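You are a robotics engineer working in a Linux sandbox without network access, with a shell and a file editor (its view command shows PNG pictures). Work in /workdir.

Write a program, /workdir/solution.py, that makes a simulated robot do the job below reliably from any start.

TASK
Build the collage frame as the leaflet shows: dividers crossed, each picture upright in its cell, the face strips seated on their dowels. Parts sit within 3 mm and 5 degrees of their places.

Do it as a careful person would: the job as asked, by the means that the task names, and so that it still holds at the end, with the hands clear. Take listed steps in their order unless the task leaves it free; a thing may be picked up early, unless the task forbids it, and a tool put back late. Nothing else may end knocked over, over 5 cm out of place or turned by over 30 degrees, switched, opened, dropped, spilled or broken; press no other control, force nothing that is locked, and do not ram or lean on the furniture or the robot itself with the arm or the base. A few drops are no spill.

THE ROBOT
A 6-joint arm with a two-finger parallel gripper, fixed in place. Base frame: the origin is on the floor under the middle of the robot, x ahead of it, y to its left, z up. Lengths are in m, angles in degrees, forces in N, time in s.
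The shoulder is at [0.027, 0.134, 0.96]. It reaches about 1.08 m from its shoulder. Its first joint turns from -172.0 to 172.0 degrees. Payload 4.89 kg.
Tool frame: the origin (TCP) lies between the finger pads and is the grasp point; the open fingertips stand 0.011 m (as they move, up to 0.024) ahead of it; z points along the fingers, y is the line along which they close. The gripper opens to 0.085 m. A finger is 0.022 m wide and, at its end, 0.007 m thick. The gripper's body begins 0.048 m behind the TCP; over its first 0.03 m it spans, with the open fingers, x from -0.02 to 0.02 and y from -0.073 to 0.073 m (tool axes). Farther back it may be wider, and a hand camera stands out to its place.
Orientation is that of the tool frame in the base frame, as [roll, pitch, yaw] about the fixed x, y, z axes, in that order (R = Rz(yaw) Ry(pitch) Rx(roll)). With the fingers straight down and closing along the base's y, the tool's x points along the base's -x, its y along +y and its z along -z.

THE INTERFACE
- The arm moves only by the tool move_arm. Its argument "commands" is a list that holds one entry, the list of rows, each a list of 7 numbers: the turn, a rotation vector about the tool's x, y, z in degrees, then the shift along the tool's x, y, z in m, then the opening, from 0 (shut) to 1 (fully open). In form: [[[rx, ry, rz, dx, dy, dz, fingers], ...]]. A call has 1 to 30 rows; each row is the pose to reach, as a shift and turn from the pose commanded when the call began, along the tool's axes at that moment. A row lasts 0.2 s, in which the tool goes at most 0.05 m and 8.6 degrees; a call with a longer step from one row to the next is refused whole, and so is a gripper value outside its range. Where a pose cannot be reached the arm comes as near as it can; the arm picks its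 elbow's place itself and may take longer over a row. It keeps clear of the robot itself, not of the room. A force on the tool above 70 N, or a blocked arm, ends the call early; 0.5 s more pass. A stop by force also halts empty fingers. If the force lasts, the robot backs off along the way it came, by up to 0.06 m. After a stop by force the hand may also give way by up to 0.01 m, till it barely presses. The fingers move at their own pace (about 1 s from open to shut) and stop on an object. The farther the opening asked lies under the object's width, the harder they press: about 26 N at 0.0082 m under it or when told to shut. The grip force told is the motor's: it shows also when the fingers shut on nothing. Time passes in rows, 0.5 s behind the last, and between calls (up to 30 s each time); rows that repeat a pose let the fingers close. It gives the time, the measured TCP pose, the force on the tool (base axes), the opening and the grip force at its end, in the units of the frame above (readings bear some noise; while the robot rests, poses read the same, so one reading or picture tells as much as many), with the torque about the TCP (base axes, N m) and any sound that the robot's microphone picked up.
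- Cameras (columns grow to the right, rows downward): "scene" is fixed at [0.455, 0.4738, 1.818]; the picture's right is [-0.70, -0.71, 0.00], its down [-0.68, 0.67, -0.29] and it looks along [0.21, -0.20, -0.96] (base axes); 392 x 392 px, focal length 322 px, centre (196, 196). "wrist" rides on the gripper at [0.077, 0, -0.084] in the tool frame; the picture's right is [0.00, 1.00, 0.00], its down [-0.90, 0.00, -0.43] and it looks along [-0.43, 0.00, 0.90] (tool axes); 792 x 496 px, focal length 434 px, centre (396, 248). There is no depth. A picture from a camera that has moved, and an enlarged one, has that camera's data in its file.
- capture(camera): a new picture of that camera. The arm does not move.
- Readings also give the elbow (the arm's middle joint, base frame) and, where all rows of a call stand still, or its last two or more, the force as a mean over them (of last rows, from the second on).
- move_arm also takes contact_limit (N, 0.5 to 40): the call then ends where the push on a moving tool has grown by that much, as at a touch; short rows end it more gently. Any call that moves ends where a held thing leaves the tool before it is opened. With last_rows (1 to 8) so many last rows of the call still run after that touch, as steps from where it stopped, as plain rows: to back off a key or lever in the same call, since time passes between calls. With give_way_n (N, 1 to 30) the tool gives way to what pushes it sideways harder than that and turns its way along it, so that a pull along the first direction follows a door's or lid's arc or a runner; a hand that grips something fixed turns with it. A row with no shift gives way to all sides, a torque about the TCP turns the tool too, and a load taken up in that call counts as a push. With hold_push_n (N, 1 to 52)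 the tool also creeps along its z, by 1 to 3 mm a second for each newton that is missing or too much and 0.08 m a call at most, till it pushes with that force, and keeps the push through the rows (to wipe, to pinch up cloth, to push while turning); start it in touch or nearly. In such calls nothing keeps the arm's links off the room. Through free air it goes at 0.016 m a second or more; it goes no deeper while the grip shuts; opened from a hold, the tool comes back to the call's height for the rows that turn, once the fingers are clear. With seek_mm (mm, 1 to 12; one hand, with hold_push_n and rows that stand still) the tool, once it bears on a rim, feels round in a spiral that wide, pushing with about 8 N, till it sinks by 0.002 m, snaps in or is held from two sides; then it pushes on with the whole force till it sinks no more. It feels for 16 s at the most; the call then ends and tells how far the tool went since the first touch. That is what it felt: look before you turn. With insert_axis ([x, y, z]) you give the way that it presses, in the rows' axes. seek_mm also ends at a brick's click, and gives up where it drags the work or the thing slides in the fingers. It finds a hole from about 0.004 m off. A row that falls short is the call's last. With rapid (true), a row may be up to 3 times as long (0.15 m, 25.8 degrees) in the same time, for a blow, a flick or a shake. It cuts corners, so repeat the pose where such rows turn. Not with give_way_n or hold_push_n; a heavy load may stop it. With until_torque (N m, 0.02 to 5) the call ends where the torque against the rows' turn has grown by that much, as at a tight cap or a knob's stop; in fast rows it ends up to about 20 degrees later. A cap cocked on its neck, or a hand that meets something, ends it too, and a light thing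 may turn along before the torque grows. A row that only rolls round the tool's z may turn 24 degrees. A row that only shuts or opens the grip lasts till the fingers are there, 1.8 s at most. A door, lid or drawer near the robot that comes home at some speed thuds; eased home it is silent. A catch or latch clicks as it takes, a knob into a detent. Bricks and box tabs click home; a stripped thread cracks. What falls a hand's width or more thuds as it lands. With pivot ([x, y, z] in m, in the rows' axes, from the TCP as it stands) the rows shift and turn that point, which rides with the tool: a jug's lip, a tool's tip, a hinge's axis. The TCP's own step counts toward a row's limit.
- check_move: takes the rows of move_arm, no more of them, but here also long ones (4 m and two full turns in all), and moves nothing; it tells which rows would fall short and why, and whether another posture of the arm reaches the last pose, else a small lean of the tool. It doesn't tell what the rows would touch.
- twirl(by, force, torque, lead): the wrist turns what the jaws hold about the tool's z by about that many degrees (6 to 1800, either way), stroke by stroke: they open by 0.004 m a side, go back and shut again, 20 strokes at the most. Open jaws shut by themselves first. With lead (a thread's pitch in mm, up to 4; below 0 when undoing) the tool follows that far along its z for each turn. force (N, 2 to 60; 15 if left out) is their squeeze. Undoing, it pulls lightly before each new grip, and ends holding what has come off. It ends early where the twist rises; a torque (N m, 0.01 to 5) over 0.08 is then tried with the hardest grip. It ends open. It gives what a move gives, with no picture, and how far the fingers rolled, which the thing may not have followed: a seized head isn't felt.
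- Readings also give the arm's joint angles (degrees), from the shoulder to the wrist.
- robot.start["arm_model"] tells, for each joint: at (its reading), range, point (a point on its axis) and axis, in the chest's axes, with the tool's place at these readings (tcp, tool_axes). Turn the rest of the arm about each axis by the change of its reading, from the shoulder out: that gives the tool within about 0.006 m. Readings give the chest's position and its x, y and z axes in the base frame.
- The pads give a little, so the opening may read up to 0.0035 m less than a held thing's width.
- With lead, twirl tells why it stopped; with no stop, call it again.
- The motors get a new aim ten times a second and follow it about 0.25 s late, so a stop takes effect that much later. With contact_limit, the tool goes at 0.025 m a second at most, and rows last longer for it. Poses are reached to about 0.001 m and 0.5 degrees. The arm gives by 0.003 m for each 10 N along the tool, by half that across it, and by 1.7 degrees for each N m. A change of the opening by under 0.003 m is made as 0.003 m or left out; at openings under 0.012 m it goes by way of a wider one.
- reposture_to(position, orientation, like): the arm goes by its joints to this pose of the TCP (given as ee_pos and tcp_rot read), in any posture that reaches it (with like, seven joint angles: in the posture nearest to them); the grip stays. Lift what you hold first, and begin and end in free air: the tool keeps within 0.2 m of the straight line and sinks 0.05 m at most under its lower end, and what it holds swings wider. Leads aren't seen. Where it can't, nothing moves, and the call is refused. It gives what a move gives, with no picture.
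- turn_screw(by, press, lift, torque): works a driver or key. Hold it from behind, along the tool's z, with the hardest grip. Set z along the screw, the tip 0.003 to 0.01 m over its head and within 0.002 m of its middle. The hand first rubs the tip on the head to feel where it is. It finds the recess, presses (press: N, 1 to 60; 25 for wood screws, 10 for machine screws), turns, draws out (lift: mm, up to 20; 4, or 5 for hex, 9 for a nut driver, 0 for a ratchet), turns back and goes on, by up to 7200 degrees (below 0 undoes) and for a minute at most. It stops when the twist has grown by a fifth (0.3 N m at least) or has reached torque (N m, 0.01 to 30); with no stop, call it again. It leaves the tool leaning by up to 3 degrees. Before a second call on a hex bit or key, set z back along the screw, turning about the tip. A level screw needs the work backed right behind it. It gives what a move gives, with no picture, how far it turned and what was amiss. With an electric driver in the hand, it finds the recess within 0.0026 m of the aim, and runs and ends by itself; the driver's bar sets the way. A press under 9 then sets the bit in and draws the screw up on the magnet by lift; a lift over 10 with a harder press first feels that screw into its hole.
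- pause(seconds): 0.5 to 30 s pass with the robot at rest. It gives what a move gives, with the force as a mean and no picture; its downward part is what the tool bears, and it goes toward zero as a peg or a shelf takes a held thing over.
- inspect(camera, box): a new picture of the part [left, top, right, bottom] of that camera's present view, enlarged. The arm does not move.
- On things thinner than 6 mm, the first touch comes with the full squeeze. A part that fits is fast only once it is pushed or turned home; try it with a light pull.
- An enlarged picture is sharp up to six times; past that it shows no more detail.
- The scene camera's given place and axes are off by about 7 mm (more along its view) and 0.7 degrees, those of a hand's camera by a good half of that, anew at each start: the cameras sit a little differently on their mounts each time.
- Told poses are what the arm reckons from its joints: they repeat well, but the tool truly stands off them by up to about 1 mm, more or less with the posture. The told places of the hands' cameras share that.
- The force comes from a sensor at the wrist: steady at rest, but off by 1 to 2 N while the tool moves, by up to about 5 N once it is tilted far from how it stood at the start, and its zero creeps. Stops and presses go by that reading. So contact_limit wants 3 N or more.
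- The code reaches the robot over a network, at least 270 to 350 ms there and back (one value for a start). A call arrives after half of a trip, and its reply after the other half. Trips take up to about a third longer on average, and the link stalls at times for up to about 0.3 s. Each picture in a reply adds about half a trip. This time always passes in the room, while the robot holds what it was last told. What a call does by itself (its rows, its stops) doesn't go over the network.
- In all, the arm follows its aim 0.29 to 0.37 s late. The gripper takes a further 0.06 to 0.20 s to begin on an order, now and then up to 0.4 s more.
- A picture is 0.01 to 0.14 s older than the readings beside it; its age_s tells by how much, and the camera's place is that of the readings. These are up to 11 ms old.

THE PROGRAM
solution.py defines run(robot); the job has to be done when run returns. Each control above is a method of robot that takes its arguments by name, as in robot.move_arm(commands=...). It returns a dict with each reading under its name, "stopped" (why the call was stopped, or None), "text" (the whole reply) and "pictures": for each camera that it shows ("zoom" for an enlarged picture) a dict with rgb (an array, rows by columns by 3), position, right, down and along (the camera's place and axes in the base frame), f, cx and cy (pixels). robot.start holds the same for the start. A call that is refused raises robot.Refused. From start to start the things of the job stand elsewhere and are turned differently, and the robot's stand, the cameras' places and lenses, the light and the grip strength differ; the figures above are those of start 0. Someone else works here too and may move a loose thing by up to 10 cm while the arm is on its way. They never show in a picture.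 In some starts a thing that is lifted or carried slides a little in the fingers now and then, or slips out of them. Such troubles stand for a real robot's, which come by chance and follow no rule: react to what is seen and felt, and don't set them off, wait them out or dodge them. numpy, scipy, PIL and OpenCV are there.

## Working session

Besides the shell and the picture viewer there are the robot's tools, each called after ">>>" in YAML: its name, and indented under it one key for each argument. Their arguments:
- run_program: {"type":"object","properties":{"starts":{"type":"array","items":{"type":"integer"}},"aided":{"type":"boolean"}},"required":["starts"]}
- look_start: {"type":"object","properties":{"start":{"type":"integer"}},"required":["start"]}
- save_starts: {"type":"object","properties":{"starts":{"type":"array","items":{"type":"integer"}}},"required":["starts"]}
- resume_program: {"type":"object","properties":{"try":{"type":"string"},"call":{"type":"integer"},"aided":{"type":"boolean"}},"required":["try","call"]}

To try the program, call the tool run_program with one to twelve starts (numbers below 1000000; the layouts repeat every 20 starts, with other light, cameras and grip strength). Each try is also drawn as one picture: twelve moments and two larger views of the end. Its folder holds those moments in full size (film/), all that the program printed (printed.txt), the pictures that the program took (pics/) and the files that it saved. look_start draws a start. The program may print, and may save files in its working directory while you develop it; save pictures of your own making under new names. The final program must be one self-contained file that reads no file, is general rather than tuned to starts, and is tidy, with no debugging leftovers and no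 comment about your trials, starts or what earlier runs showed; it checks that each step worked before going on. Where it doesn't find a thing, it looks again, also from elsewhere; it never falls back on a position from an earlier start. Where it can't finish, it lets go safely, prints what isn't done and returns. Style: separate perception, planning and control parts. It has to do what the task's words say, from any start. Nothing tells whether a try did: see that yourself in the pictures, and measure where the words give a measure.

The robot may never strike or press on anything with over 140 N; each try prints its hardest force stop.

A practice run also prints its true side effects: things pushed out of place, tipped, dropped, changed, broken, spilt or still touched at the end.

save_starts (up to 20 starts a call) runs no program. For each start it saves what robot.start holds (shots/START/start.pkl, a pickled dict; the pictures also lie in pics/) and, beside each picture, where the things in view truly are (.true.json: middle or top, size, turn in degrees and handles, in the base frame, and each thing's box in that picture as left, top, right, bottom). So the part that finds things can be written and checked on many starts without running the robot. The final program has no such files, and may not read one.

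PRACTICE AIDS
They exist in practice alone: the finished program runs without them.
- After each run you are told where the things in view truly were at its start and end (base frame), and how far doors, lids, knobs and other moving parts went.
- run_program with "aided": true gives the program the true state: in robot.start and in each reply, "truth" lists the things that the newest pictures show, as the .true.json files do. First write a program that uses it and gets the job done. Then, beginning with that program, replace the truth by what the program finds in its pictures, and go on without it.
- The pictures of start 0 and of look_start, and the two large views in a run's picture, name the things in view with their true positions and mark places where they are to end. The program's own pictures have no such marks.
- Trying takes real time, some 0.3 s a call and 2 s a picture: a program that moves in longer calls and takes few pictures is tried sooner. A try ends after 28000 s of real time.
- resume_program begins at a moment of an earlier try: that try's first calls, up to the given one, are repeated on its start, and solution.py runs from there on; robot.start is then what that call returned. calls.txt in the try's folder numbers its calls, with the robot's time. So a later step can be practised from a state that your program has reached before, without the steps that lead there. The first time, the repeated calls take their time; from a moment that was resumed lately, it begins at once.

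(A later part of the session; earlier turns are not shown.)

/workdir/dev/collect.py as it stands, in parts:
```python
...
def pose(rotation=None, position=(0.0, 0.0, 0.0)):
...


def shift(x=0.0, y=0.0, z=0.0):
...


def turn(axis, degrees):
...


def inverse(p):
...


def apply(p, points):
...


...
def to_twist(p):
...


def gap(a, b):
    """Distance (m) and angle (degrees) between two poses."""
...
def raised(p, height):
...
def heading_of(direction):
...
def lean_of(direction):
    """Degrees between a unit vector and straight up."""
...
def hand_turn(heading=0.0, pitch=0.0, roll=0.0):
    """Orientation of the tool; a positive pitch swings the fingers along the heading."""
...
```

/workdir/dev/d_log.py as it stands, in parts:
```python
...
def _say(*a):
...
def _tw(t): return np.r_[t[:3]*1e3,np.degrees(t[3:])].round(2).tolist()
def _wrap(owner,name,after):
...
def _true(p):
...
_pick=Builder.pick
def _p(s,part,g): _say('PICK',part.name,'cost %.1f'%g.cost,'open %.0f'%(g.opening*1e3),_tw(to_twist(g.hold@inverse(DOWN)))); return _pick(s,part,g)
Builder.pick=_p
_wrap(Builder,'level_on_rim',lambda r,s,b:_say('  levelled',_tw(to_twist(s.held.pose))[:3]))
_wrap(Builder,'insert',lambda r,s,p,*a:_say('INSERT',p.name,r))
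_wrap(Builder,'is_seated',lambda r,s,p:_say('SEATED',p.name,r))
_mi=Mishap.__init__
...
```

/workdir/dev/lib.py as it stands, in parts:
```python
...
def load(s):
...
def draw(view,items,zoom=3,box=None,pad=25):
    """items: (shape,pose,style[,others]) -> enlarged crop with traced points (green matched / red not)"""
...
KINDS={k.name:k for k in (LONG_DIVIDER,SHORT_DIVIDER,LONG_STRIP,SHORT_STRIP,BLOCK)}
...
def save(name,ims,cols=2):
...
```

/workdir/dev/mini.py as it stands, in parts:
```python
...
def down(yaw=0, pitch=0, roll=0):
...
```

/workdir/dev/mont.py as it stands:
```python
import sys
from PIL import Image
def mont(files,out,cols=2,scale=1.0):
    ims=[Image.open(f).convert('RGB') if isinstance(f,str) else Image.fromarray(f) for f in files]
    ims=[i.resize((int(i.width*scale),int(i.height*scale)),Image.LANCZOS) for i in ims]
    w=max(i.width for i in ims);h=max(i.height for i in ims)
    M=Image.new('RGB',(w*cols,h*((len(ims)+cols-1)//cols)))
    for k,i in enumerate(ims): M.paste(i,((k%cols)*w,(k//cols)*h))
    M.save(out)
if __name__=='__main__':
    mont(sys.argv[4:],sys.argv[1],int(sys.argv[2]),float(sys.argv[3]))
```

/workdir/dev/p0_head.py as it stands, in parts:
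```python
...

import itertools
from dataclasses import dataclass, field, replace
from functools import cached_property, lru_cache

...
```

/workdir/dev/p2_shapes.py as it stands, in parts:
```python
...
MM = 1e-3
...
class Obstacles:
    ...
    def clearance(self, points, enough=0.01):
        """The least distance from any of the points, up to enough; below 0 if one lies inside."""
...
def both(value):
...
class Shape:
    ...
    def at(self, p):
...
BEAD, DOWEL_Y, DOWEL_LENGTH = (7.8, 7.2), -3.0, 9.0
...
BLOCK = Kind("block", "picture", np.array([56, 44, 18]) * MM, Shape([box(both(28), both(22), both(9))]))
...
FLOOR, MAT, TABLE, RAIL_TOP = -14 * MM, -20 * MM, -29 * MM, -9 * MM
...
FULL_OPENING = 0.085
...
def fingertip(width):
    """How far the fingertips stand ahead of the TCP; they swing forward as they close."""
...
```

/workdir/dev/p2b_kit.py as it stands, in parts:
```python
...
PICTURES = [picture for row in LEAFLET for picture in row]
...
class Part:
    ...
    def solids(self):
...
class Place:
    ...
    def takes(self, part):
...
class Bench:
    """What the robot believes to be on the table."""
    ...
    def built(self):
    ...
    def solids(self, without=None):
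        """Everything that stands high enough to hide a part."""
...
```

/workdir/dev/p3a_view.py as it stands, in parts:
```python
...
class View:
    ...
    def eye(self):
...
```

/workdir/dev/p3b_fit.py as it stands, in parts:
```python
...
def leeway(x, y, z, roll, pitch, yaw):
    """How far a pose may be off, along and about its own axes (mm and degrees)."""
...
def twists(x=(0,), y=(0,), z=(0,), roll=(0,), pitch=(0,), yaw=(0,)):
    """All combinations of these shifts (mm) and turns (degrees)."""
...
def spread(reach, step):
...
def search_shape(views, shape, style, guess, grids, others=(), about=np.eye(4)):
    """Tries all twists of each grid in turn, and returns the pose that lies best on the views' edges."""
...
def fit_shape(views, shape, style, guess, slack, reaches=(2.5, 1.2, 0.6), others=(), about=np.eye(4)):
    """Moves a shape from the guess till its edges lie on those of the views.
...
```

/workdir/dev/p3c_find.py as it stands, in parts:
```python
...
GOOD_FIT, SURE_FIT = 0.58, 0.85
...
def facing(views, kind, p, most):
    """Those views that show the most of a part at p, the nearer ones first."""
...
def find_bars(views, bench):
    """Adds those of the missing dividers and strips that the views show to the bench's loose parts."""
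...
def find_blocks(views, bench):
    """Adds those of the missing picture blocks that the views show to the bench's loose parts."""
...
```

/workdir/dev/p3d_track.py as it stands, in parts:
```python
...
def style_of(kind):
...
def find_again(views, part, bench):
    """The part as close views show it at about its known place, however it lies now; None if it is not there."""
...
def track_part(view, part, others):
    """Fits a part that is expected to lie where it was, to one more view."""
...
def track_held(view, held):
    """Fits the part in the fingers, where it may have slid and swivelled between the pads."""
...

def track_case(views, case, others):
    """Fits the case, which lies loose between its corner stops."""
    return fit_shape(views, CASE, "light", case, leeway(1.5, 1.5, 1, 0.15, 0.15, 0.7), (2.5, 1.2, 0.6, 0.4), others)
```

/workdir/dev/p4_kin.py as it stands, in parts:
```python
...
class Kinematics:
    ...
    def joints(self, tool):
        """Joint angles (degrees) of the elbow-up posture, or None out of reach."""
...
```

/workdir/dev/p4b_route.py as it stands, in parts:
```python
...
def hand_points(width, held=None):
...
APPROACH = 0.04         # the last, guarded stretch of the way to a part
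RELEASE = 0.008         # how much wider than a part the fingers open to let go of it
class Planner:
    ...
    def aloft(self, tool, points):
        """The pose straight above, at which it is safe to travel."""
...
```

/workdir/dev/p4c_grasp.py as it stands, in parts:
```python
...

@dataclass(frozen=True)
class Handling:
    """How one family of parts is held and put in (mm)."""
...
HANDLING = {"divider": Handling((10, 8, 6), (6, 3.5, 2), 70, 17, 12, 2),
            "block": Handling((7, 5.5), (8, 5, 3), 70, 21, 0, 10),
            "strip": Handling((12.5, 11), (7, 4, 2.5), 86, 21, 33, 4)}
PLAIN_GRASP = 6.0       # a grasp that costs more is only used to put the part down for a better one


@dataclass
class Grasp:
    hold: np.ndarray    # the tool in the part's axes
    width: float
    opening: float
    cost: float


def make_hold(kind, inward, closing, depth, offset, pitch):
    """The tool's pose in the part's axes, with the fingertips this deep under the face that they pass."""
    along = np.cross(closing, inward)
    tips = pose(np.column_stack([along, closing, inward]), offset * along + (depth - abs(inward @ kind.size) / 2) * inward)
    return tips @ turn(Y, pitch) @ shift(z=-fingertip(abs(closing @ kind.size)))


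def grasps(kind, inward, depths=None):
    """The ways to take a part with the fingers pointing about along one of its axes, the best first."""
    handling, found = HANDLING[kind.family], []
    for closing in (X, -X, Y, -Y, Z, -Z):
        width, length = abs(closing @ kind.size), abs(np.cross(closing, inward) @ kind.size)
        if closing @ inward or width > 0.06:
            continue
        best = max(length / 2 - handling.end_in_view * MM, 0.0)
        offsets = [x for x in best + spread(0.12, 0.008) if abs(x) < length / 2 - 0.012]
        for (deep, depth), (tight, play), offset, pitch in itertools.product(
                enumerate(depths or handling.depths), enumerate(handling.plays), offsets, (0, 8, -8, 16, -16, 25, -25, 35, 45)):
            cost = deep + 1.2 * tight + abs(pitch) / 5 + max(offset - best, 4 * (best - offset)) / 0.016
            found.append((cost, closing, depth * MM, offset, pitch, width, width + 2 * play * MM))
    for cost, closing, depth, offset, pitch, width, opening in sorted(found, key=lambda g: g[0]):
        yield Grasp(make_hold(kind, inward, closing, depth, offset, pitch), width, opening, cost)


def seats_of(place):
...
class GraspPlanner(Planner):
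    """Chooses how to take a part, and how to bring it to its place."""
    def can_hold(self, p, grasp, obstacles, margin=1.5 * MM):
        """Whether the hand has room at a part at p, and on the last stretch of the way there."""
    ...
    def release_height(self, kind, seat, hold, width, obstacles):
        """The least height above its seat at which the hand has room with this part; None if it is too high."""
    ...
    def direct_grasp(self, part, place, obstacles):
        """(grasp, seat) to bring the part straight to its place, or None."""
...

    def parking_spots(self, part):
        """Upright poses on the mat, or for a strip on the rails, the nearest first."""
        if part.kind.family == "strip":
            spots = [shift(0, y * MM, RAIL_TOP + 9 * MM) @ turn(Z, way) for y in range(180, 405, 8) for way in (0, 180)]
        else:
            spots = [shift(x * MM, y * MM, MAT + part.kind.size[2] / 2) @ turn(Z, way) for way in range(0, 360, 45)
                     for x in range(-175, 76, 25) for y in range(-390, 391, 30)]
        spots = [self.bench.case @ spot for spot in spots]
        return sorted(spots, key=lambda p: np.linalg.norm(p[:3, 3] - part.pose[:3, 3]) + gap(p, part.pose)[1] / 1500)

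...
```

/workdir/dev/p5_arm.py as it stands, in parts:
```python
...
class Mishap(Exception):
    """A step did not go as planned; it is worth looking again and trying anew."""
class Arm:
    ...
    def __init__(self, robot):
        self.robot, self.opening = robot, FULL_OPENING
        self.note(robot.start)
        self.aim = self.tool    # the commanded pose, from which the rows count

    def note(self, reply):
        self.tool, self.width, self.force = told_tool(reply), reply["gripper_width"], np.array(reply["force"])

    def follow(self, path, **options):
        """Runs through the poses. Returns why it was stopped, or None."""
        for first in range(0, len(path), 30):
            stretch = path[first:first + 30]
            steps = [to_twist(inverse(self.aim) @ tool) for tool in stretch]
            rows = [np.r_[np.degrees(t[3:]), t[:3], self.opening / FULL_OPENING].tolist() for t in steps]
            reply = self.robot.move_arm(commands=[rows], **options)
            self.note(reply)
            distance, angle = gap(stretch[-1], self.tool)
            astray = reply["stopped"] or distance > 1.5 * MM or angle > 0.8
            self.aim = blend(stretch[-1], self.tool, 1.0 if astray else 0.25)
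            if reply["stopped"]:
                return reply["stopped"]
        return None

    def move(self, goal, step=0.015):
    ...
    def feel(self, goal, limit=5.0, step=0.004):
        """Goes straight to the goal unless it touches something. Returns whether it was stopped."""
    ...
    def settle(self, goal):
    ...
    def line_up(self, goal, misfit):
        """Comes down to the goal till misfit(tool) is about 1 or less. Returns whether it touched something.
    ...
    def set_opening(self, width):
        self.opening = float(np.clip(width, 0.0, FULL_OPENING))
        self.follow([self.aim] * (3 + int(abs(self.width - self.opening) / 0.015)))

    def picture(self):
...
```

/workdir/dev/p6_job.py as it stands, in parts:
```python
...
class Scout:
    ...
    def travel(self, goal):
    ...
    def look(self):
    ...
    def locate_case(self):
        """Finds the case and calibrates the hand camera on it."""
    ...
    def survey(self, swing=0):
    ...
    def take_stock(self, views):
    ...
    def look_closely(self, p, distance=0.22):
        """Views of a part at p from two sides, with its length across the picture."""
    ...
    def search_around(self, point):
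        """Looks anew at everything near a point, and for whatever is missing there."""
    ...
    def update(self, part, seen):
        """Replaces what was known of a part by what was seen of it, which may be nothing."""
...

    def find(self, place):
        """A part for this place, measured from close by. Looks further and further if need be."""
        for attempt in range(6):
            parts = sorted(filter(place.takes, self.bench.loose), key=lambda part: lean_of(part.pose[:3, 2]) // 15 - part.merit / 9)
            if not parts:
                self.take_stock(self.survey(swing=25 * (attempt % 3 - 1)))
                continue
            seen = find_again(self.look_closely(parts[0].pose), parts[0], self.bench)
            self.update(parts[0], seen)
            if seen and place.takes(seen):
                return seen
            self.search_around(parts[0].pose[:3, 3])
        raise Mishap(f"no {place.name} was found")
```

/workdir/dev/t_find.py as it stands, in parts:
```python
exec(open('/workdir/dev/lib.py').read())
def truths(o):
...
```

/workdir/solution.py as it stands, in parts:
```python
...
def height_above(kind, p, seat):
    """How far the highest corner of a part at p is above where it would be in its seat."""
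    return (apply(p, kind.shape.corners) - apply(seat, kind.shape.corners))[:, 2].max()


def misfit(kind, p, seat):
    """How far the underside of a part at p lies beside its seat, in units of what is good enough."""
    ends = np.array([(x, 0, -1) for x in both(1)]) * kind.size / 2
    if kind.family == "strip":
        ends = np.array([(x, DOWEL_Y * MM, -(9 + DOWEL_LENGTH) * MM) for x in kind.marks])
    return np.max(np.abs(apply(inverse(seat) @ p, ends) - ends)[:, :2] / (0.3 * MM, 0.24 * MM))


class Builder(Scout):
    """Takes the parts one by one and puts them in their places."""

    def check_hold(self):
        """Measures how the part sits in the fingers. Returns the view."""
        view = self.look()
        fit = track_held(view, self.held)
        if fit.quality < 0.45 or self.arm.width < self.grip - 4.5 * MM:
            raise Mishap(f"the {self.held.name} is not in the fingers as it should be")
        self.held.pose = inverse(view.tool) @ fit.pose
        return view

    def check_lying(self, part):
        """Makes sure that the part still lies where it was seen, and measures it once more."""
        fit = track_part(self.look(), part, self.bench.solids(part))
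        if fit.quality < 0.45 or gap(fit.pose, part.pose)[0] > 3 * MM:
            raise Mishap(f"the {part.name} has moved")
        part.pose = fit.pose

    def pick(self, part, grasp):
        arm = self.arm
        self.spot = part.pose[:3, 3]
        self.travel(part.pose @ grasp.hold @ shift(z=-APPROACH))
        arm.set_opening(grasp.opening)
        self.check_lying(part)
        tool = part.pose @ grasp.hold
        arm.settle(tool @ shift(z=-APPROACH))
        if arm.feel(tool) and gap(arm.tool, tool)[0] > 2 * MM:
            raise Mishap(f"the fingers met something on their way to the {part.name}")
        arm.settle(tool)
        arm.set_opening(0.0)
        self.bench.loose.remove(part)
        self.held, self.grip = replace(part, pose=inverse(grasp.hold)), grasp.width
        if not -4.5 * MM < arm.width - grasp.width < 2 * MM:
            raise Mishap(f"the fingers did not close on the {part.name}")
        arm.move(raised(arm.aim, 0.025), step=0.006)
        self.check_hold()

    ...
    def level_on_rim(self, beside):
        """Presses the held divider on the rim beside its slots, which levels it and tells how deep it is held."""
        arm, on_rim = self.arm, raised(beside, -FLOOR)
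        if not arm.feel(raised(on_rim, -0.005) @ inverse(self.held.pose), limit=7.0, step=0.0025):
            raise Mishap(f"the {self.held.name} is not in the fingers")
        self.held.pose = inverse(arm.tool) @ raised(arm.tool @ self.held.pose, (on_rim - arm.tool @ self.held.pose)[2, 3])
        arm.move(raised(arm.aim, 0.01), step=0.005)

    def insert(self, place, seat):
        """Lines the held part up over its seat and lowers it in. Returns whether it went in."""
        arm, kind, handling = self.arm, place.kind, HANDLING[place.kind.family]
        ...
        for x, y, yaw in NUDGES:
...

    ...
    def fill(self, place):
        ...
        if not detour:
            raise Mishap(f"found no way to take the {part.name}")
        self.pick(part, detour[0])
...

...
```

View /workdir/tmp/a.png

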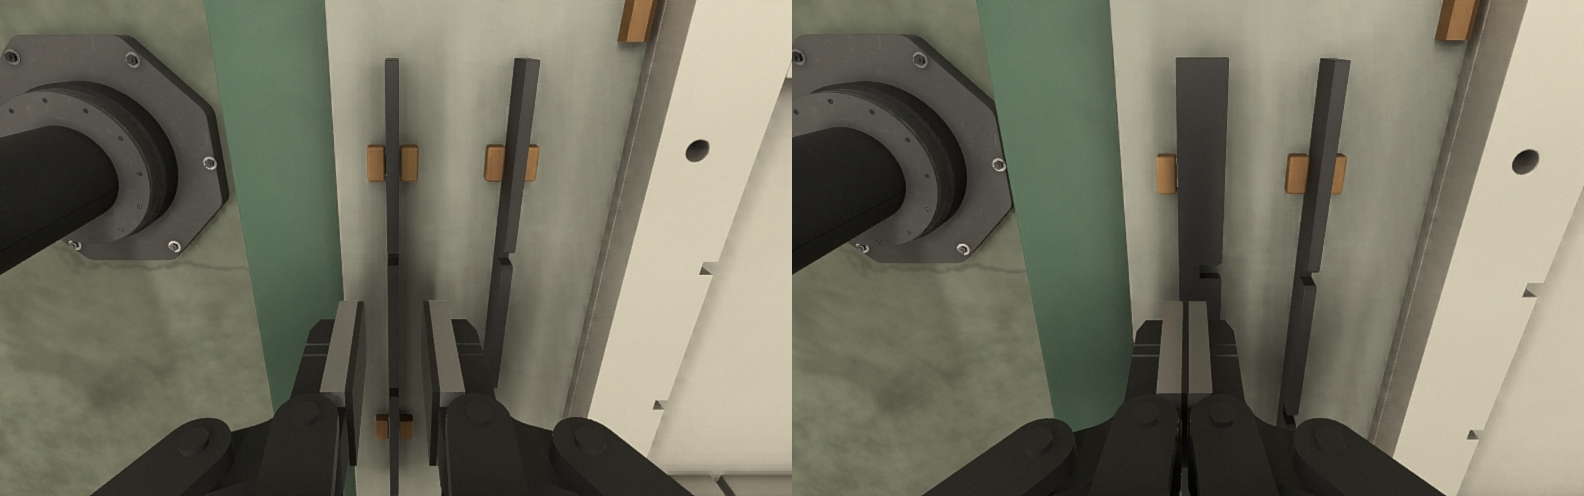

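```bash
cd /workdir
python3 - <<'E'
p='/workdir/dev/p4c_grasp.py'; s=open(p).read()
a=s.index('PLAIN_GRASP ='); b=s.index('@dataclass\nclass Grasp')
s=s[:a]+'''PLAIN_GRASP = 6.0       # a grasp that costs more is only used to put the part down for a better one
SIDE_DEPTHS = {"divider": (3.0, 2.4), "block": (12, 8), "strip": (20, 17)}

# How a part may be let go on its way to upright, the best first. It falls onto the nearest face from there.
STOPOVERS = {"divider": [turn(X, roll) for roll in (0, 90, -90, 135, -135)],
             "block": [np.eye(4)] + [turn(axis, way * tilt) for tilt in (15, 30, 90, 100) for axis in (X, Y) for way in both(1)],
             "strip": [turn(X, roll) for roll in (0, 12, -12, 24, -24, 32, 40, 90, 104, 110, 115, 180)]}


'''+s[b:]
s=s.replace('''def grasps(kind, inward, depths=None):
    """The ways to take a part with the fingers pointing about along one of its axes, the best first."""
    handling, found = HANDLING[kind.family], []
''','''def grasps(kind, inward, centred=False):
    """The ways to take a part with the fingers pointing about along one of its axes, the best first."""
    handling, found = HANDLING[kind.family], []
    depths = handling.depths if inward[2] else SIDE_DEPTHS[kind.family]
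''')
s=s.replace('''        best = max(length / 2 - handling.end_in_view * MM, 0.0)
        offsets = [x for x in best + spread(0.12, 0.008) if abs(x) < length / 2 - 0.012]
        for (deep, depth), (tight, play), offset, pitch in itertools.product(
                enumerate(depths or handling.depths), enumerate(handling.plays), offsets, (0, 8, -8, 16, -16, 25, -25, 35, 45)):
''','''        best = max(length / 2 - handling.end_in_view * MM, 0.0) * (inward[2] < 0)
        offsets = [x for x in best + spread(0.12, 0.008) if abs(x) < max(length / 2 - 0.012, MM)]
        for (deep, depth), (tight, play), offset, pitch in itertools.product(
                enumerate(depths), enumerate(handling.plays), (0, -0.004, 0.004) if centred else offsets, (0,) if centred else PITCHES):
''')
s=s.replace('''SIDE_DEPTHS =''','''PITCHES = (0, 8, -8, 16, -16, 25, -25, 35, 45, 60)
SIDE_DEPTHS =''',1)
s=s.replace('''    tips = pose(np.column_stack([along, closing, inward]), offset * along + (depth - abs(inward @ kind.size) / 2) * inward)
    return tips @ turn(Y, pitch) @ shift(z=-fingertip(abs(closing @ kind.size)))
''','''    tips = pose(np.column_stack([along, closing, inward]), offset * along + (depth - abs(inward @ kind.size) / 2) * inward)
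    return tips @ turn(Y, pitch) @ shift(z=-fingertip(abs(closing @ kind.size)))


def lowest_axis(p):
    """That of a part's axes which points down the most."""
    return min((X, -X, Y, -Y, Z, -Z), key=lambda axis: p[2, :3] @ axis)
''')
a=s.index('    def parking_spots')
s=s[:a]+'''    def free_spots(self, part, stance, obstacles):
        """Poses in this stance, for a strip on the rails and else on the mat, with room around; the nearest first."""
        kind, on_rails = part.kind, part.kind.family == "strip"
        body = np.vstack([solid.corners for solid in kind.shape.solids[:2 if on_rails else None]])
        stance = raised(stance, (RAIL_TOP if on_rails else MAT) - apply(stance, body)[:, 2].min())
        if on_rails:
            spots = [shift(0, y * MM) @ turn(Z, way) @ stance for y in range(200, 385, 12) for way in (0, 180)]
        else:
            spots = [shift(x * MM, y * MM) @ turn(Z, way) @ stance for way in range(0, 360, 45)
                     for x in range(-165, 76, 24) for y in range(-390, 391, 30)]
            spots = [p for p in spots if np.all(np.abs(apply(p, body)[:, :2] + (0.035, 0)) < (0.155, 0.42))]
        spots = [self.bench.case @ spot for spot in spots]
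        spots.sort(key=lambda p: np.linalg.norm(p[:3, 3] - part.pose[:3, 3]) + np.abs(p[:3, 0] - part.pose[:3, 0]).sum() / 20)
        tiers = [[p for p in spots if obstacles.clearance(apply(p, kind.shape.outline) + room * Z, room) > 0.95 * room]
                 for room in ((0.004,) if on_rails else (0.014,))]
        return tiers[0]

    def parking(self, part, place, grasp, spots, obstacles):
        """One of the spots at which the part can be let go with this grasp, and taken well again; or None."""
        grasp = replace(grasp, opening=grasp.width + RELEASE)
        for drop in (0.0, 2 * MM, 4 * MM) if spots and lean_of(spots[0][:3, 2]) > 1 else (0.0,):
            for p in itertools.islice((p for p in spots[:150] if self.can_hold(raised(p, drop), grasp, obstacles, 0.6 * MM)), 30):
                if lean_of(p[:3, 2]) > 1 or self.direct_grasp(replace(part, pose=p), place, obstacles):
                    return raised(p, drop)
        return None

    def detour(self, part, place, obstacles):
        """(grasp, spot) to put the part down in a better stance or where there is more room; or None."""
        kind = part.kind
        options = list(grasps(kind, lowest_axis(part.pose)))
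        possible = lru_cache(None)(lambda k: self.can_hold(part.pose, options[k], obstacles, 0.6 * MM))
        for stance in (s for s in STOPOVERS[kind.family] if lean_of(s[:3, 2]) < lean_of(part.pose[:3, 2]) + 20):
            lowest = apply(stance, kind.shape.corners)[:, 2].min() - (0.016 if kind.family == "strip" else 0.003)
            clear = (k for k, g in enumerate(options) if lean_of(-(stance @ g.hold)[:3, 2]) < 74
                     and apply(stance @ g.hold, hand_points(g.width))[:, 2].min() > lowest and possible(k))
            chosen = [options[k] for k in itertools.islice(clear, 0, 24, 3)]
            spots = self.free_spots(part, stance, obstacles) if chosen else []
            for grasp in chosen:
                spot = self.parking(part, place, grasp, spots, obstacles)
                if spot is not None:
                    return grasp, spot
        return None

    def edge_grasp(self, part, obstacles):
        """A grasp across the middle of a divider that lies flat, or None."""
        if part.kind.family != "divider" or not lowest_axis(part.pose)[1]:
            return None
        options = [g for g in grasps(part.kind, lowest_axis(part.pose), centred=True) if self.can_hold(part.pose, g, obstacles, 0.3 * MM)]
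        return min(options, key=lambda g: g.cost + abs(self.kinematics.joints(part.pose @ g.hold)[5]) / 400, default=None)

    def upswing(self, held, point):
        """Poses above the point that swing the fingers up till a divider, held by its edges, would topple towards the palm.

        Its lower edge is then on the lower pad and ends up towards the fingertips."""
        obstacles, points = self.bench.obstacles(), hand_points(0.024, held)
        outward, roll = heading_of(point - self.kinematics.base), -np.sign(held.pose[1, 2]) * (90 + TOPPLE_TILT)
        for height, swing in itertools.product(np.arange(0.17, 0.4, 0.02), (90, -90, 110, -110, 70, -70)):
            start = shift(*point + height * Z) @ hand_turn(outward + swing)
            path = [start @ turn(X, roll * share) for share in np.linspace(0, 1, 24)]
            if all(self.room(tool, points, obstacles, 0.02) >= 0.02 for tool in path):
                return path
        return None


'''
s=s.replace('''        tiers = [[p for p in spots if obstacles.clearance(apply(p, kind.shape.outline) + room * Z, room) > 0.95 * room]
                 for room in ((0.004,) if on_rails else (0.014,))]
        return tiers[0]
''','''        room = 0.004 if on_rails else 0.012
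        return [p for p in spots if obstacles.clearance(apply(p, kind.shape.outline) + room * Z, room) > 0.95 * room]
''')
s=s.replace('''PITCHES =''','''TOPPLE_TILT = 28        # degrees above level, at which a divider standing on a pad falls over
PITCHES =''',1)
open(p,'w').write(s)

p='/workdir/dev/p5_arm.py'; s=open(p).read()
s=s.replace('''        self.aim = self.tool    # the commanded pose, from which the rows count
''','''        self.aim = self.tool    # the commanded pose, from which the rows count
        self.grip = None        # the width of what it holds
''')
s=s.replace('''            reply = self.robot.move_arm(commands=[rows], **options)
''','''            try:
                reply = self.robot.move_arm(commands=[rows], **options)
            except self.robot.Refused as refusal:
                raise Mishap(f"a move was refused ({refusal})") from refusal
''')
s=s.replace('''            if reply["stopped"]:
                return''','''            if self.grip and not self.spans(self.grip):
                self.grip = None
                raise Mishap("the part slipped out of the fingers")
            if reply["stopped"]:
                return''')
s=s.replace('''    def follow(''','''    def spans(self, width):
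        """Whether the fingers stand as they would on a thing of this width."""
        return max(width - 5 * MM, 1.2 * MM) < self.width < width + 2.5 * MM

    def follow(''')
s=s.replace('''        self.opening = float(np.clip(width, 0.0, FULL_OPENING))
        self.follow([self.aim] * (3 + int(abs(self.width - self.opening) / 0.015)))
''','''        self.opening, self.grip = float(np.clip(width, 0.0, FULL_OPENING)), None
        self.follow([self.aim] * (3 + int(abs(self.width - self.opening) / 0.015)))

    def close_on(self, width):
        """Shuts the fingers. Returns whether they hold a thing of this width."""
        self.set_opening(0.0)
        self.grip = width if self.spans(width) else None
        return self.grip is not None
''')
open(p,'w').write(s)

p='/workdir/dev/p6_job.py'; s=open(p).read()
a=s.index('    def find(self')
s=s[:a]+'''    def awkwardness(self, part):
        """What lies on the frame has to go first, and what has to be turned over goes last."""
        on_frame = np.all(np.abs(apply(inverse(self.bench.case), part.pose[:3, 3])[:2]) < (0.11, 0.13))
        return -1.0 if on_frame else lean_of(part.pose[:3, 2]) // 12 + (part.merit < SURE_FIT) / 2

    def find(self, place):
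        """A part for this place, measured from close by. Looks further and further if need be."""
        for attempt in range(5):
            part = min(filter(place.takes, self.bench.loose), key=self.awkwardness, default=None)
            if part is None:
                self.take_stock(self.survey(swing=25 * (attempt % 3 - 1)))
                continue
            seen = find_again(self.look_closely(part.pose), part, self.bench)
            self.update(part, seen)
            if seen and place.takes(seen):
                return seen
            self.search_around(part.pose[:3, 3])
        raise Mishap(f"no {place.name} was found")


'''
open(p,'w').write(s)
E
cat > dev/p7_build.py <<'E'
# ======================================================================================
# Control: handling the parts
# ======================================================================================

# Where to aim (mm along and across the part, degrees) when it has not gone in at the first try.
NUDGES = [(0, 0, 0), (0, 0, 0), (0.4, 0, 0), (0, 0.3, 0), (0, -0.3, 0), (-0.4, 0, 0), (0, 0, 0.2), (0, 0, -0.2)]


def height_above(kind, p, seat):
    """How far the highest corner of a part at p is above where it would be in its seat."""
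    return (apply(p, kind.shape.corners) - apply(seat, kind.shape.corners))[:, 2].max()


def misfit(kind, p, seat):
    """How far the underside of a part at p lies beside its seat, in units of what is good enough."""
    ends = np.array([(x, 0, -1) for x in both(1)]) * kind.size / 2
    if kind.family == "strip":
        ends = np.array([(x, DOWEL_Y * MM, -(9 + DOWEL_LENGTH) * MM) for x in kind.marks])
    return np.max(np.abs(apply(inverse(seat) @ p, ends) - ends)[:, :2] / (0.3 * MM, 0.24 * MM))


class Handler(Scout):
    """Picks parts up, turns them over and puts them down."""

    def check_hold(self):
        """Measures how the part sits in the fingers. Returns the view."""
        view = self.look()
        fit = track_held(view, self.held)
        if fit.quality < 0.45:
            raise Mishap(f"the {self.held.name} is not in the fingers as it should be")
        self.held.pose = inverse(view.tool) @ fit.pose
        return view

    def check_lying(self, part):
        """Makes sure that the part still lies where it was seen, and measures it once more."""
        fit = track_part(self.look(), part, self.bench.solids(part))
        if fit.quality < 0.4 or gap(fit.pose, part.pose)[0] > 3 * MM:
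            raise Mishap(f"the {part.name} has moved")
        part.pose = fit.pose

    def pick(self, part, grasp, deeper=0.0):
        arm = self.arm
        self.travel(part.pose @ grasp.hold @ shift(z=-APPROACH))
        arm.set_opening(grasp.opening)
        self.check_lying(part)
        tool = part.pose @ grasp.hold
        arm.settle(tool @ shift(z=-APPROACH))
        if arm.feel(tool @ shift(z=deeper), limit=4.0) and gap(arm.tool, tool)[0] > 2 * MM:
            raise Mishap(f"the fingers met something on their way to the {part.name}")
        if not arm.close_on(grasp.width):
            raise Mishap(f"the fingers did not close on the {part.name}")
        self.bench.loose.remove(part)
        self.held = replace(part, pose=inverse(grasp.hold))
        arm.move(raised(arm.aim, 0.025), step=0.006)

    def release(self):
        """Lets go and draws the fingers back."""
        self.held = None
        self.arm.set_opening(min(self.arm.width + RELEASE, FULL_OPENING))
        self.arm.move(self.arm.aim @ shift(z=-0.03), step=0.008)

    def lower(self, spot, deeper=0.0):
        """Brings the held part down to this pose, or till it touches."""
        tool = spot @ inverse(self.held.pose)
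        self.travel(raised(tool, 0.02))
        self.arm.feel(raised(tool, -deeper), limit=5.0, step=0.0025)

    def put_down(self, spot):
        part = self.held
        self.lower(spot, deeper=3 * MM if lean_of(spot[:3, 2]) < 1 else 0.0)
        self.bench.loose.append(replace(part, pose=self.arm.tool @ part.pose))
        self.release()

    def parking(self, place):
        """A spot at which to put the held part down as it is held, if possible upright."""
        part, obstacles = replace(self.held, pose=self.arm.tool @ self.held.pose), self.bench.obstacles()
        grasp = Grasp(inverse(self.held.pose), self.arm.width, self.arm.width + RELEASE, 0.0)
        for stance in sorted(STOPOVERS[part.kind.family], key=lambda s: lean_of(-(s @ grasp.hold)[:3, 2]) // 30)[:3]:
            spot = self.planner.parking(part, place, grasp, self.planner.free_spots(part, stance, obstacles), obstacles)
            if spot is not None:
                return spot
        raise Mishap(f"found no room to put the {part.name} down")

    def stand_up(self, part, place, grasp):
        """Takes a flat divider by its edges, lets it topple onto a pad, grips its faces and stands it on the mat."""
        arm, kind = self.arm, part.kind
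        self.pick(part, grasp, deeper=1.5 * MM)
        path = self.planner.upswing(self.held, apply(self.bench.case, (-0.1, 0.0, MAT)))
        if path is None:
            raise Mishap(f"found no room to turn the {part.name}")
        self.travel(path[0])
        arm.follow(path)
        for _ in range(2):
            arm.set_opening(0.022)
            toppled = arm.close_on(kind.size[1])
            if toppled or not arm.spans(kind.size[2]):
                break
        arm.follow(path[::-1])
        if not toppled:
            arm.close_on(kind.size[2])
            raise Mishap(f"the {part.name} did not topple in the fingers")
        self.held.pose = inverse(make_hold(kind, -Z, Y, 0.013, 0.0, 0.0))
        self.lower(self.parking(place), deeper=4 * MM)
        arm.set_opening(kind.size[1] + RELEASE)
        arm.close_on(kind.size[1])
        self.bench.loose.append(replace(part, pose=arm.tool @ self.held.pose))
        self.release()

    def free_hand(self, place):
        """Puts down whatever is in the fingers, and takes the hand up."""
        if self.held and self.arm.grip:
            try:
                self.arm.move(raised(self.arm.aim, 0.02), step=0.006)
                self.put_down(self.parking(place))
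            except Mishap:
                if self.arm.grip:
                    self.arm.feel(raised(self.arm.aim, self.bench.case[2, 3] + TABLE - self.arm.aim[2, 3]), step=0.005)
        self.release()
        self.arm.move(self.planner.aloft(self.arm.aim, hand_points(FULL_OPENING)))
        self.arm.set_opening(FULL_OPENING)


# ======================================================================================
# Control: building
# ======================================================================================

TRIES = 9   # for each place; turning a part over takes some of them


class Builder(Handler):
    """Takes the parts one by one and puts them in their places."""

    def measure_case(self, views):
        in_hand = self.held.kind.shape.at(views[0].tool @ self.held.pose) if self.held else []
        fit = track_case(views, self.bench.case, [solid for part in self.bench.parts() for solid in part.solids] + in_hand)
        if fit.quality > 0.4:
            self.bench.case = fit.pose

    def level_on_rim(self, beside):
        """Presses the held divider on the rim beside its slots, which levels it and tells how deep it is held."""
        arm, on_rim = self.arm, raised(beside, -FLOOR)
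        if not arm.feel(raised(on_rim, -0.005) @ inverse(self.held.pose), limit=7.0, step=0.0025):
            raise Mishap(f"the {self.held.name} did not meet the rim")
        self.held.pose = inverse(arm.tool) @ raised(arm.tool @ self.held.pose, (on_rim - arm.tool @ self.held.pose)[2, 3])
        arm.move(raised(arm.aim, 0.01), step=0.005)

    def insert(self, place, seat):
        """Lines the held part up over its seat and lowers it in."""
        arm, kind, handling = self.arm, place.kind, HANDLING[place.kind.family]
        hover, aside = handling.hover * MM, shift(y=-handling.aside * MM)
        for x, y, yaw in NUDGES:
            self.travel(raised(self.bench.case @ seat @ aside, hover + 0.009) @ inverse(self.held.pose))
            if kind.family == "divider":
                self.level_on_rim(self.bench.case @ seat @ aside)
            self.measure_case([self.check_hold()])
            hold, target = inverse(self.held.pose), self.bench.case @ seat @ shift(x * MM, y * MM) @ turn(Z, yaw)
            release = self.planner.release_height(kind, seat, hold, arm.grip, self.bench.obstacles())
            if release is None:
                break
            if not arm.line_up(raised(target, hover) @ hold, lambda tool: misfit(kind, tool @ self.held.pose, target)):
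                arm.feel(raised(arm.aim, release - hover), limit=6.0, step=0.002)
            if height_above(kind, arm.tool @ self.held.pose, target) < (handling.let_go + 1.5) * MM:
                return self.release()
            arm.move(raised(arm.aim, hover + 0.009 - (arm.tool @ self.held.pose - target)[2, 3]), step=0.006)
        raise Mishap(f"the {place.name} did not go in")

    def press(self, place):
        """Pushes a part home with the shut fingers."""
        arm, kind, target = self.arm, place.kind, self.bench.target(place)
        spots = {"divider": [(x, 0) for x in both(0.055)], "block": [(0, 0)]}.get(kind.family)
        arm.set_opening(0.0)
        obstacles = self.bench.obstacles()
        for x, y in spots or [(x, DOWEL_Y * MM) for x in kind.marks]:
            top = shift(*apply(target, (x, y, kind.size[2] / 2)))
            tools = [top @ hand_turn(heading_of(target[:3, 0]) + way) @ shift(z=-fingertip(0)) for way in (0, 180, 90, 270)]
            tools = [tool for tool in tools if self.planner.room(raised(tool, 0.012), hand_points(0), obstacles) > 0]
            for tool in sorted(tools, key=lambda t: gap(t, arm.tool)[1])[:1]:
                self.travel(raised(tool, 0.018))
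                arm.feel(raised(tool, -0.012), limit=12.0 if spots else 30.0, step=0.003)
                arm.move(raised(tool, 0.03))

    def seat_height(self, place):
        """Looks how far the part stands above its seat; infinite if it is not there."""
        self.arm.set_opening(FULL_OPENING)
        views = self.look_closely(self.bench.target(place))
        self.measure_case(views)
        target = self.bench.target(place)
        fit = track_seated(views, Part(place.kind, target), self.bench.solids())
        beside = np.linalg.norm((fit.pose - target)[:2, 3])
        return height_above(place.kind, fit.pose, target) if fit.quality > 0.5 and beside < 2 * MM else np.inf

    def confirm(self, place):
        """Checks that the part is home, and presses it if it is not quite."""
        height = self.seat_height(place)
        if 1.2 * MM < height < 0.012:
            self.press(place)
            height = self.seat_height(place)
        place.filled = height < 2 * MM
        if not place.filled:
            self.bench.loose.append(Part(place.kind, self.bench.target(place), place.picture))
            raise Mishap(f"the {place.name} is not seated")

    def advance(self, place):
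        """Gets a part into this place, or else into a stance from which that can be done."""
        self.arm.set_opening(FULL_OPENING)
        part = self.find(place)
        if any(np.less(gap(part.pose, self.bench.case @ seat), (2.5 * MM, 4)).all() for seat in seats_of(place)):
            self.bench.loose.remove(part)
            return self.confirm(place)
        obstacles = self.bench.obstacles(part)
        if plan := self.planner.direct_grasp(part, place, obstacles):
            self.pick(part, plan[0])
            self.check_hold()
            self.insert(place, plan[1])
            self.confirm(place)
        elif grasp := self.planner.edge_grasp(part, obstacles):
            self.stand_up(part, place, grasp)
        elif plan := self.planner.detour(part, place, obstacles):
            self.pick(part, plan[0])
            self.put_down(plan[1])
        else:
            raise Mishap(f"found no way to take the {part.name}")

    def recover(self, place):
        """Frees the hand and looks at what has become of the things around it."""
        spot = self.arm.tool[:3, 3] + 0.02 * self.arm.tool[:3, 2]
        self.free_hand(place)
        self.search_around(np.r_[spot[:2], self.bench.case[2, 3] + FLOOR])

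    def do_step(self, places):
        """Fills the places of one step of the leaflet. Returns whether they are all filled."""
        tries = dict.fromkeys(places, 0)

        def order(place):
            return tries[place] // 5, min(map(self.awkwardness, filter(place.takes, self.bench.loose)), default=99)

        while waiting := [place for place in places if not place.filled and tries[place] < TRIES]:
            place = min(waiting, key=order)
            tries[place] += 1
            try:
                self.advance(place)
            except Mishap as mishap:
                print(f"{place.name}: {mishap}")
                with suppress(Mishap):
                    self.recover(place)
        return all(place.filled for place in places)

    def build(self):
        views = self.locate_case()
        self.take_stock(views + self.survey())
        for _, places in itertools.groupby(self.bench.places, key=lambda place: place.step):
            if not self.do_step(list(places)):
                break

    def finish(self):
        """Takes the hand well clear of the bench and tells what is left undone."""
        undone = [place for place in self.bench.places if not place.filled]
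        with suppress(Mishap):
            self.free_hand(undone[0] if undone else None)
            self.travel(shift(*self.bench.case[:3, 3] + (-0.2, 0, 0.25)) @ hand_turn())
        print("Not done: " + ", ".join(place.name for place in undone) if undone else "The frame is built.")


def run(robot):
    builder = Builder(robot)
    try:
        builder.build()
    except Mishap as mishap:
        print(mishap)
    finally:
        builder.finish()
E
python3 - <<'E'
p='/workdir/dev/p0_head.py'; s=open(p).read()
s=s.replace("import itertools\n","import itertools\nfrom contextlib import suppress\n"); open(p,'w').write(s)
p='/workdir/dev/p3d_track.py'; s=open(p).read()
s=s.replace('''def track_case''','''def track_seated(views, part, others):
    """Fits a part that has been let go in its place, where it may have stuck on the way down."""
    shape, style, slack = part.kind.shape, style_of(part.kind), leeway(1, 1, 2, 2, 2, 1)
    grid = twists(z=np.arange(0, 10.1, 1), pitch=spread(6, 0.75), roll=spread(12, 3) if part.kind is BLOCK else (0,))
    home, raised_up = (fit_shape(views, shape, style, p, slack, (1.5, 1.0, 0.6), others)
                       for p in (part.pose, search_shape(views, shape, style, part.pose, [grid], others)))
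    return raised_up if raised_up.quality > home.quality + 0.05 else home


def track_case''')
open(p,'w').write(s)
p='/workdir/dev/d_log.py'; s=open(p).read()
s=s.replace("def _p(s,part,g):","def _p(s,part,g,**k):").replace("return _pick(s,part,g)","return _pick(s,part,g,**k)")
s=s.replace("_wrap(Builder,'is_seated',lambda r,s,p:_say('SEATED',p.name,r))","""_wrap(_G,'track_seated',lambda r,v,p,o:_say('  seat v%d q%.2f'%(v[0].n,r.quality),_tw(to_twist(inverse(p.pose)@r.pose)),_true(r.pose)))
_wrap(Builder,'confirm',lambda r,s,p:_say('SEATED',p.name))
_wrap(Arm,'close_on',lambda r,s,w:r or _say('  close',r,s.width))
_wrap(Builder,'press',lambda r,s,p:_say(' PRESSED'))""")
s=s.replace("_wrap(Builder,'insert',lambda r,s,p,*a:_say('INSERT',p.name,r))\n","")
open(p,'w').write(s)
E
python3 dev/build.py d_log.py; cat > /tmp/a.py <<'E'
exec(open('/workdir/dev/lib.py').read())
for s in map(int,sys.argv[1:]):
    o,op,rough,case,cal,sv=load(s); b=Bench(case)
    f=f'/workdir/tmp/bench{s}.pkl'
    if not os.path.exists(f):
        find_bars(sv+cal,b); find_blocks(sv+cal,b); pickle.dump([(p.kind.name,p.pose,p.picture and PICTURES.index(p.picture),p.merit) for p in b.loose],open(f,'wb'))
    b.loose=[Part(KINDS[k],p,None if i is None else PICTURES[i],m) for k,p,i,m in pickle.load(open(f,'rb'))]
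    pl=GraspPlanner(o['start'],op,b)
    for place in b.places:
        parts=sorted(filter(place.takes,b.loose),key=lambda p:lean_of(p.pose[:3,2])//12)
        if not parts: print(s,'no',place.name); place.filled=True; continue
        part=parts[0]
        if place.kind.family=='strip' and lean_of(part.pose[:3,2])>12 and place is not b.places[-1] and not hasattr(place,'late'): place.late=1; b.places.append(place); continue
        for k in range(4):
            t=time.time(); ob=b.obstacles(part); r=pl.direct_grasp(part,place,ob)
            if r:
                if r[0].cost>3 or time.time()-t>2: print(s,part.name,'direct cost %.1f t %.1f'%(r[0].cost,time.time()-t))
                break
            g=pl.edge_grasp(part,ob)
            if g:
                path=pl.upswing(replace(part,pose=inverse(g.hold)),apply(case,(-.1,0,MAT)))
                print(s,part.name,'edge',g.cost,path and (path[-1][:3,3],path[-1][:3,2],(path[-1]@inverse(g.hold))[:3,2],pl.kinematics.joints(path[-1])),'t %.1f'%(time.time()-t)); break
            d=pl.detour(part,place,ob)
            print(s,part.name,'lean %.0f'%lean_of(part.pose[:3,2]),(inverse(case)@part.pose)[:3,3],'detour',d and (round(d[0].cost,1),(inverse(case)@d[1])[:3,3],round(lean_of(d[1][:3,2])),round(lean_of(-(d[1]@d[0].hold)[:3,2]))),'t %.1f'%(time.time()-t))
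            if not d: break
            L=lean_of(d[1][:3,2]); part.pose=d[1]
            if 1<L<50 or 91<L<120: part.pose=shift(*d[1][:2,3],case[2,3]+RAIL_TOP+(.009 if L<50 else .015))@turn(Z,heading_of(d[1][:3,0]))@turn(X,0 if L<50 else 90)
        b.loose.remove(part); place.filled=True
E
cp /tmp/a.py dev/t_plan.py; export OMP_NUM_THREADS=1; (python3 dev/t_plan.py 3 11 12 15 1 2 7 > /tmp/o1 2>&1 &  python3 dev/t_plan.py 5 16 18 10 0 13 19 > /tmp/o2 2>&1; wait); cat /tmp/o1 /tmp/o2
```

```text
1950 lines
3 long face strip lean 93 [ 0.0547  0.4591 -0.0139] detour (np.float64(0.0), array([-0.    ,  0.38  ,  0.0053]), 24, 66) t 0.3
11 long face strip lean 177 [-0.0342  0.4738 -0.0211] detour None t 1.4
12 short divider lean 90 [ 0.0221  0.4417 -0.0272] detour None t 0.7
15 long face strip lean 151 [ 0.0559  0.4348 -0.0119] detour None t 0.5
1 yellow picture lean 13 [ 0.1383 -0.4069 -0.0126] detour (np.float64(3.7), array([ 0.075, -0.39 , -0.011]), 0, 16) t 0.7
1 long face strip direct cost 3.2 t 0.0
2 long divider lean 1 [-0.2089  0.037  -0.0222] detour (np.float64(6.4), array([-0.069, -0.21 , -0.013]), 0, 0) t 2.8
5 long face strip lean 90 [-0.0204  0.4637 -0.0133] detour (np.float64(6.0), array([0.    , 0.356 , 0.0106]), 32, 61) t 1.0
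16 long divider edge 0.0 None t 0.5
16 short divider edge 3.65 None t 0.4
18 long divider lean 93 [-0.2163 -0.1032 -0.0265] detour (np.float64(4.5), array([-0.093, -0.15 , -0.018]), 90, 0) t 1.2
18 long divider edge 2.4 None t 0.4
18 yellow picture direct cost 3.2 t 0.1
18 long face strip direct cost 5.0 t 0.1
10 no pink picture
0 short divider direct cost 3.2 t 0.2
0 pink picture direct cost 3.1 t 0.2
13 short divider direct cost 3.4 t 0.1
13 brown picture lean 13 [ 0.1364 -0.2665 -0.0128] detour (np.float64(2.1), array([ 0.075, -0.27 , -0.011]), 0, 8) t 0.8
13 no pink picture
19 no short face strip
```

```bash
cd /workdir
cat > /tmp/a.py <<'E'
exec(open('/workdir/dev/lib.py').read())
ims=[]
for s,name in ((11,'long face strip'),(12,'short divider'),(15,'long face strip')):
    o,op,rough,case,cal,sv=load(s); b=Bench(case)
    b.loose=[Part(KINDS[k],p,None if i is None else PICTURES[i],m) for k,p,i,m in pickle.load(open(f'tmp/bench{s}.pkl','rb'))]
    part=max([p for p in b.loose if p.name==name],key=lambda p:lean_of(p.pose[:3,2]))
    print(s,case[:3,3],(inverse(case)@part.pose)[:3],[t for t in o['start']['truth']+o['truth'] if t['name']==name and t['tilt']>5][:1])
    for v in facing(sv,part.kind,part.pose,2):
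        im=draw(v,[(part.kind.shape,part.pose,'dark')],zoom=2,pad=45); ims.append(im[:500,:780])
save('a',ims,2)
pl=GraspPlanner(o['start'],op,b)
st=shift(.55,.1,1.05)@hand_turn(90)
for r in (-118,-90,-60,60,90,118): print(r,pl.kinematics.joints(st@turn(X,r)),pl.room(st@turn(X,r),hand_points(.024),b.obstacles(),.02))
E
python3 /tmp/a.py
```

```text
11 [0.7155 0.2177 0.7686] [[ 1.      0.0009  0.0033 -0.0342]
 [ 0.0007 -0.9984  0.0572  0.4738]
 [ 0.0034 -0.0572 -0.9984 -0.0211]] [{'name': 'long face strip', 'centre': [0.681, 0.692, 0.753], 'size': [0.24, 0.03, 0.027], 'yaw': 0.0, 'tilt': 180, 'foot_top_z': [0.74, 0.767]}]
12 [0.6638 0.1691 0.7696] [[ 0.9993 -0.0006  0.0367  0.0221]
 [ 0.0367  0.0083 -0.9993  0.4417]
 [ 0.0003  1.      0.0083 -0.0272]] [{'name': 'short divider', 'centre': [0.687, 0.61, 0.742], 'size': [0.153, 0.004, 0.014], 'yaw': -178.0, 'tilt': 90, 'foot_top_z': [0.74, 0.744]}]
15 [0.7652 0.2694 0.7689] [[-0.9304  0.3459 -0.1215  0.0559]
 [ 0.361   0.8065 -0.4683  0.4348]
 [-0.064  -0.4795 -0.8752 -0.0119]] [{'name': 'long face strip', 'centre': [0.82, 0.702, 0.756], 'size': [0.24, 0.03, 0.027], 'yaw': -21.0, 'tilt': 28, 'foot_top_z': [0.729, 0.782]}]
-118 [ -2.787   62.3     47.5332  -8.1949  92.4606 -88.6908] 0.02
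-90 [ -2.6784  53.1364  46.4169   9.5533  92.6784 -90.    ] 0.02
-60 [ -2.8034  36.7414  59.5697  36.3409  92.4276 -91.4026] 0.02
60 [ -7.1429  -5.1432 144.8186 199.4818  83.8181 -93.5854] 0.02
90 [ -8.1361  26.679  147.3789 264.0579  81.8639 -90.    ] 0.02
118 None -1.0
```

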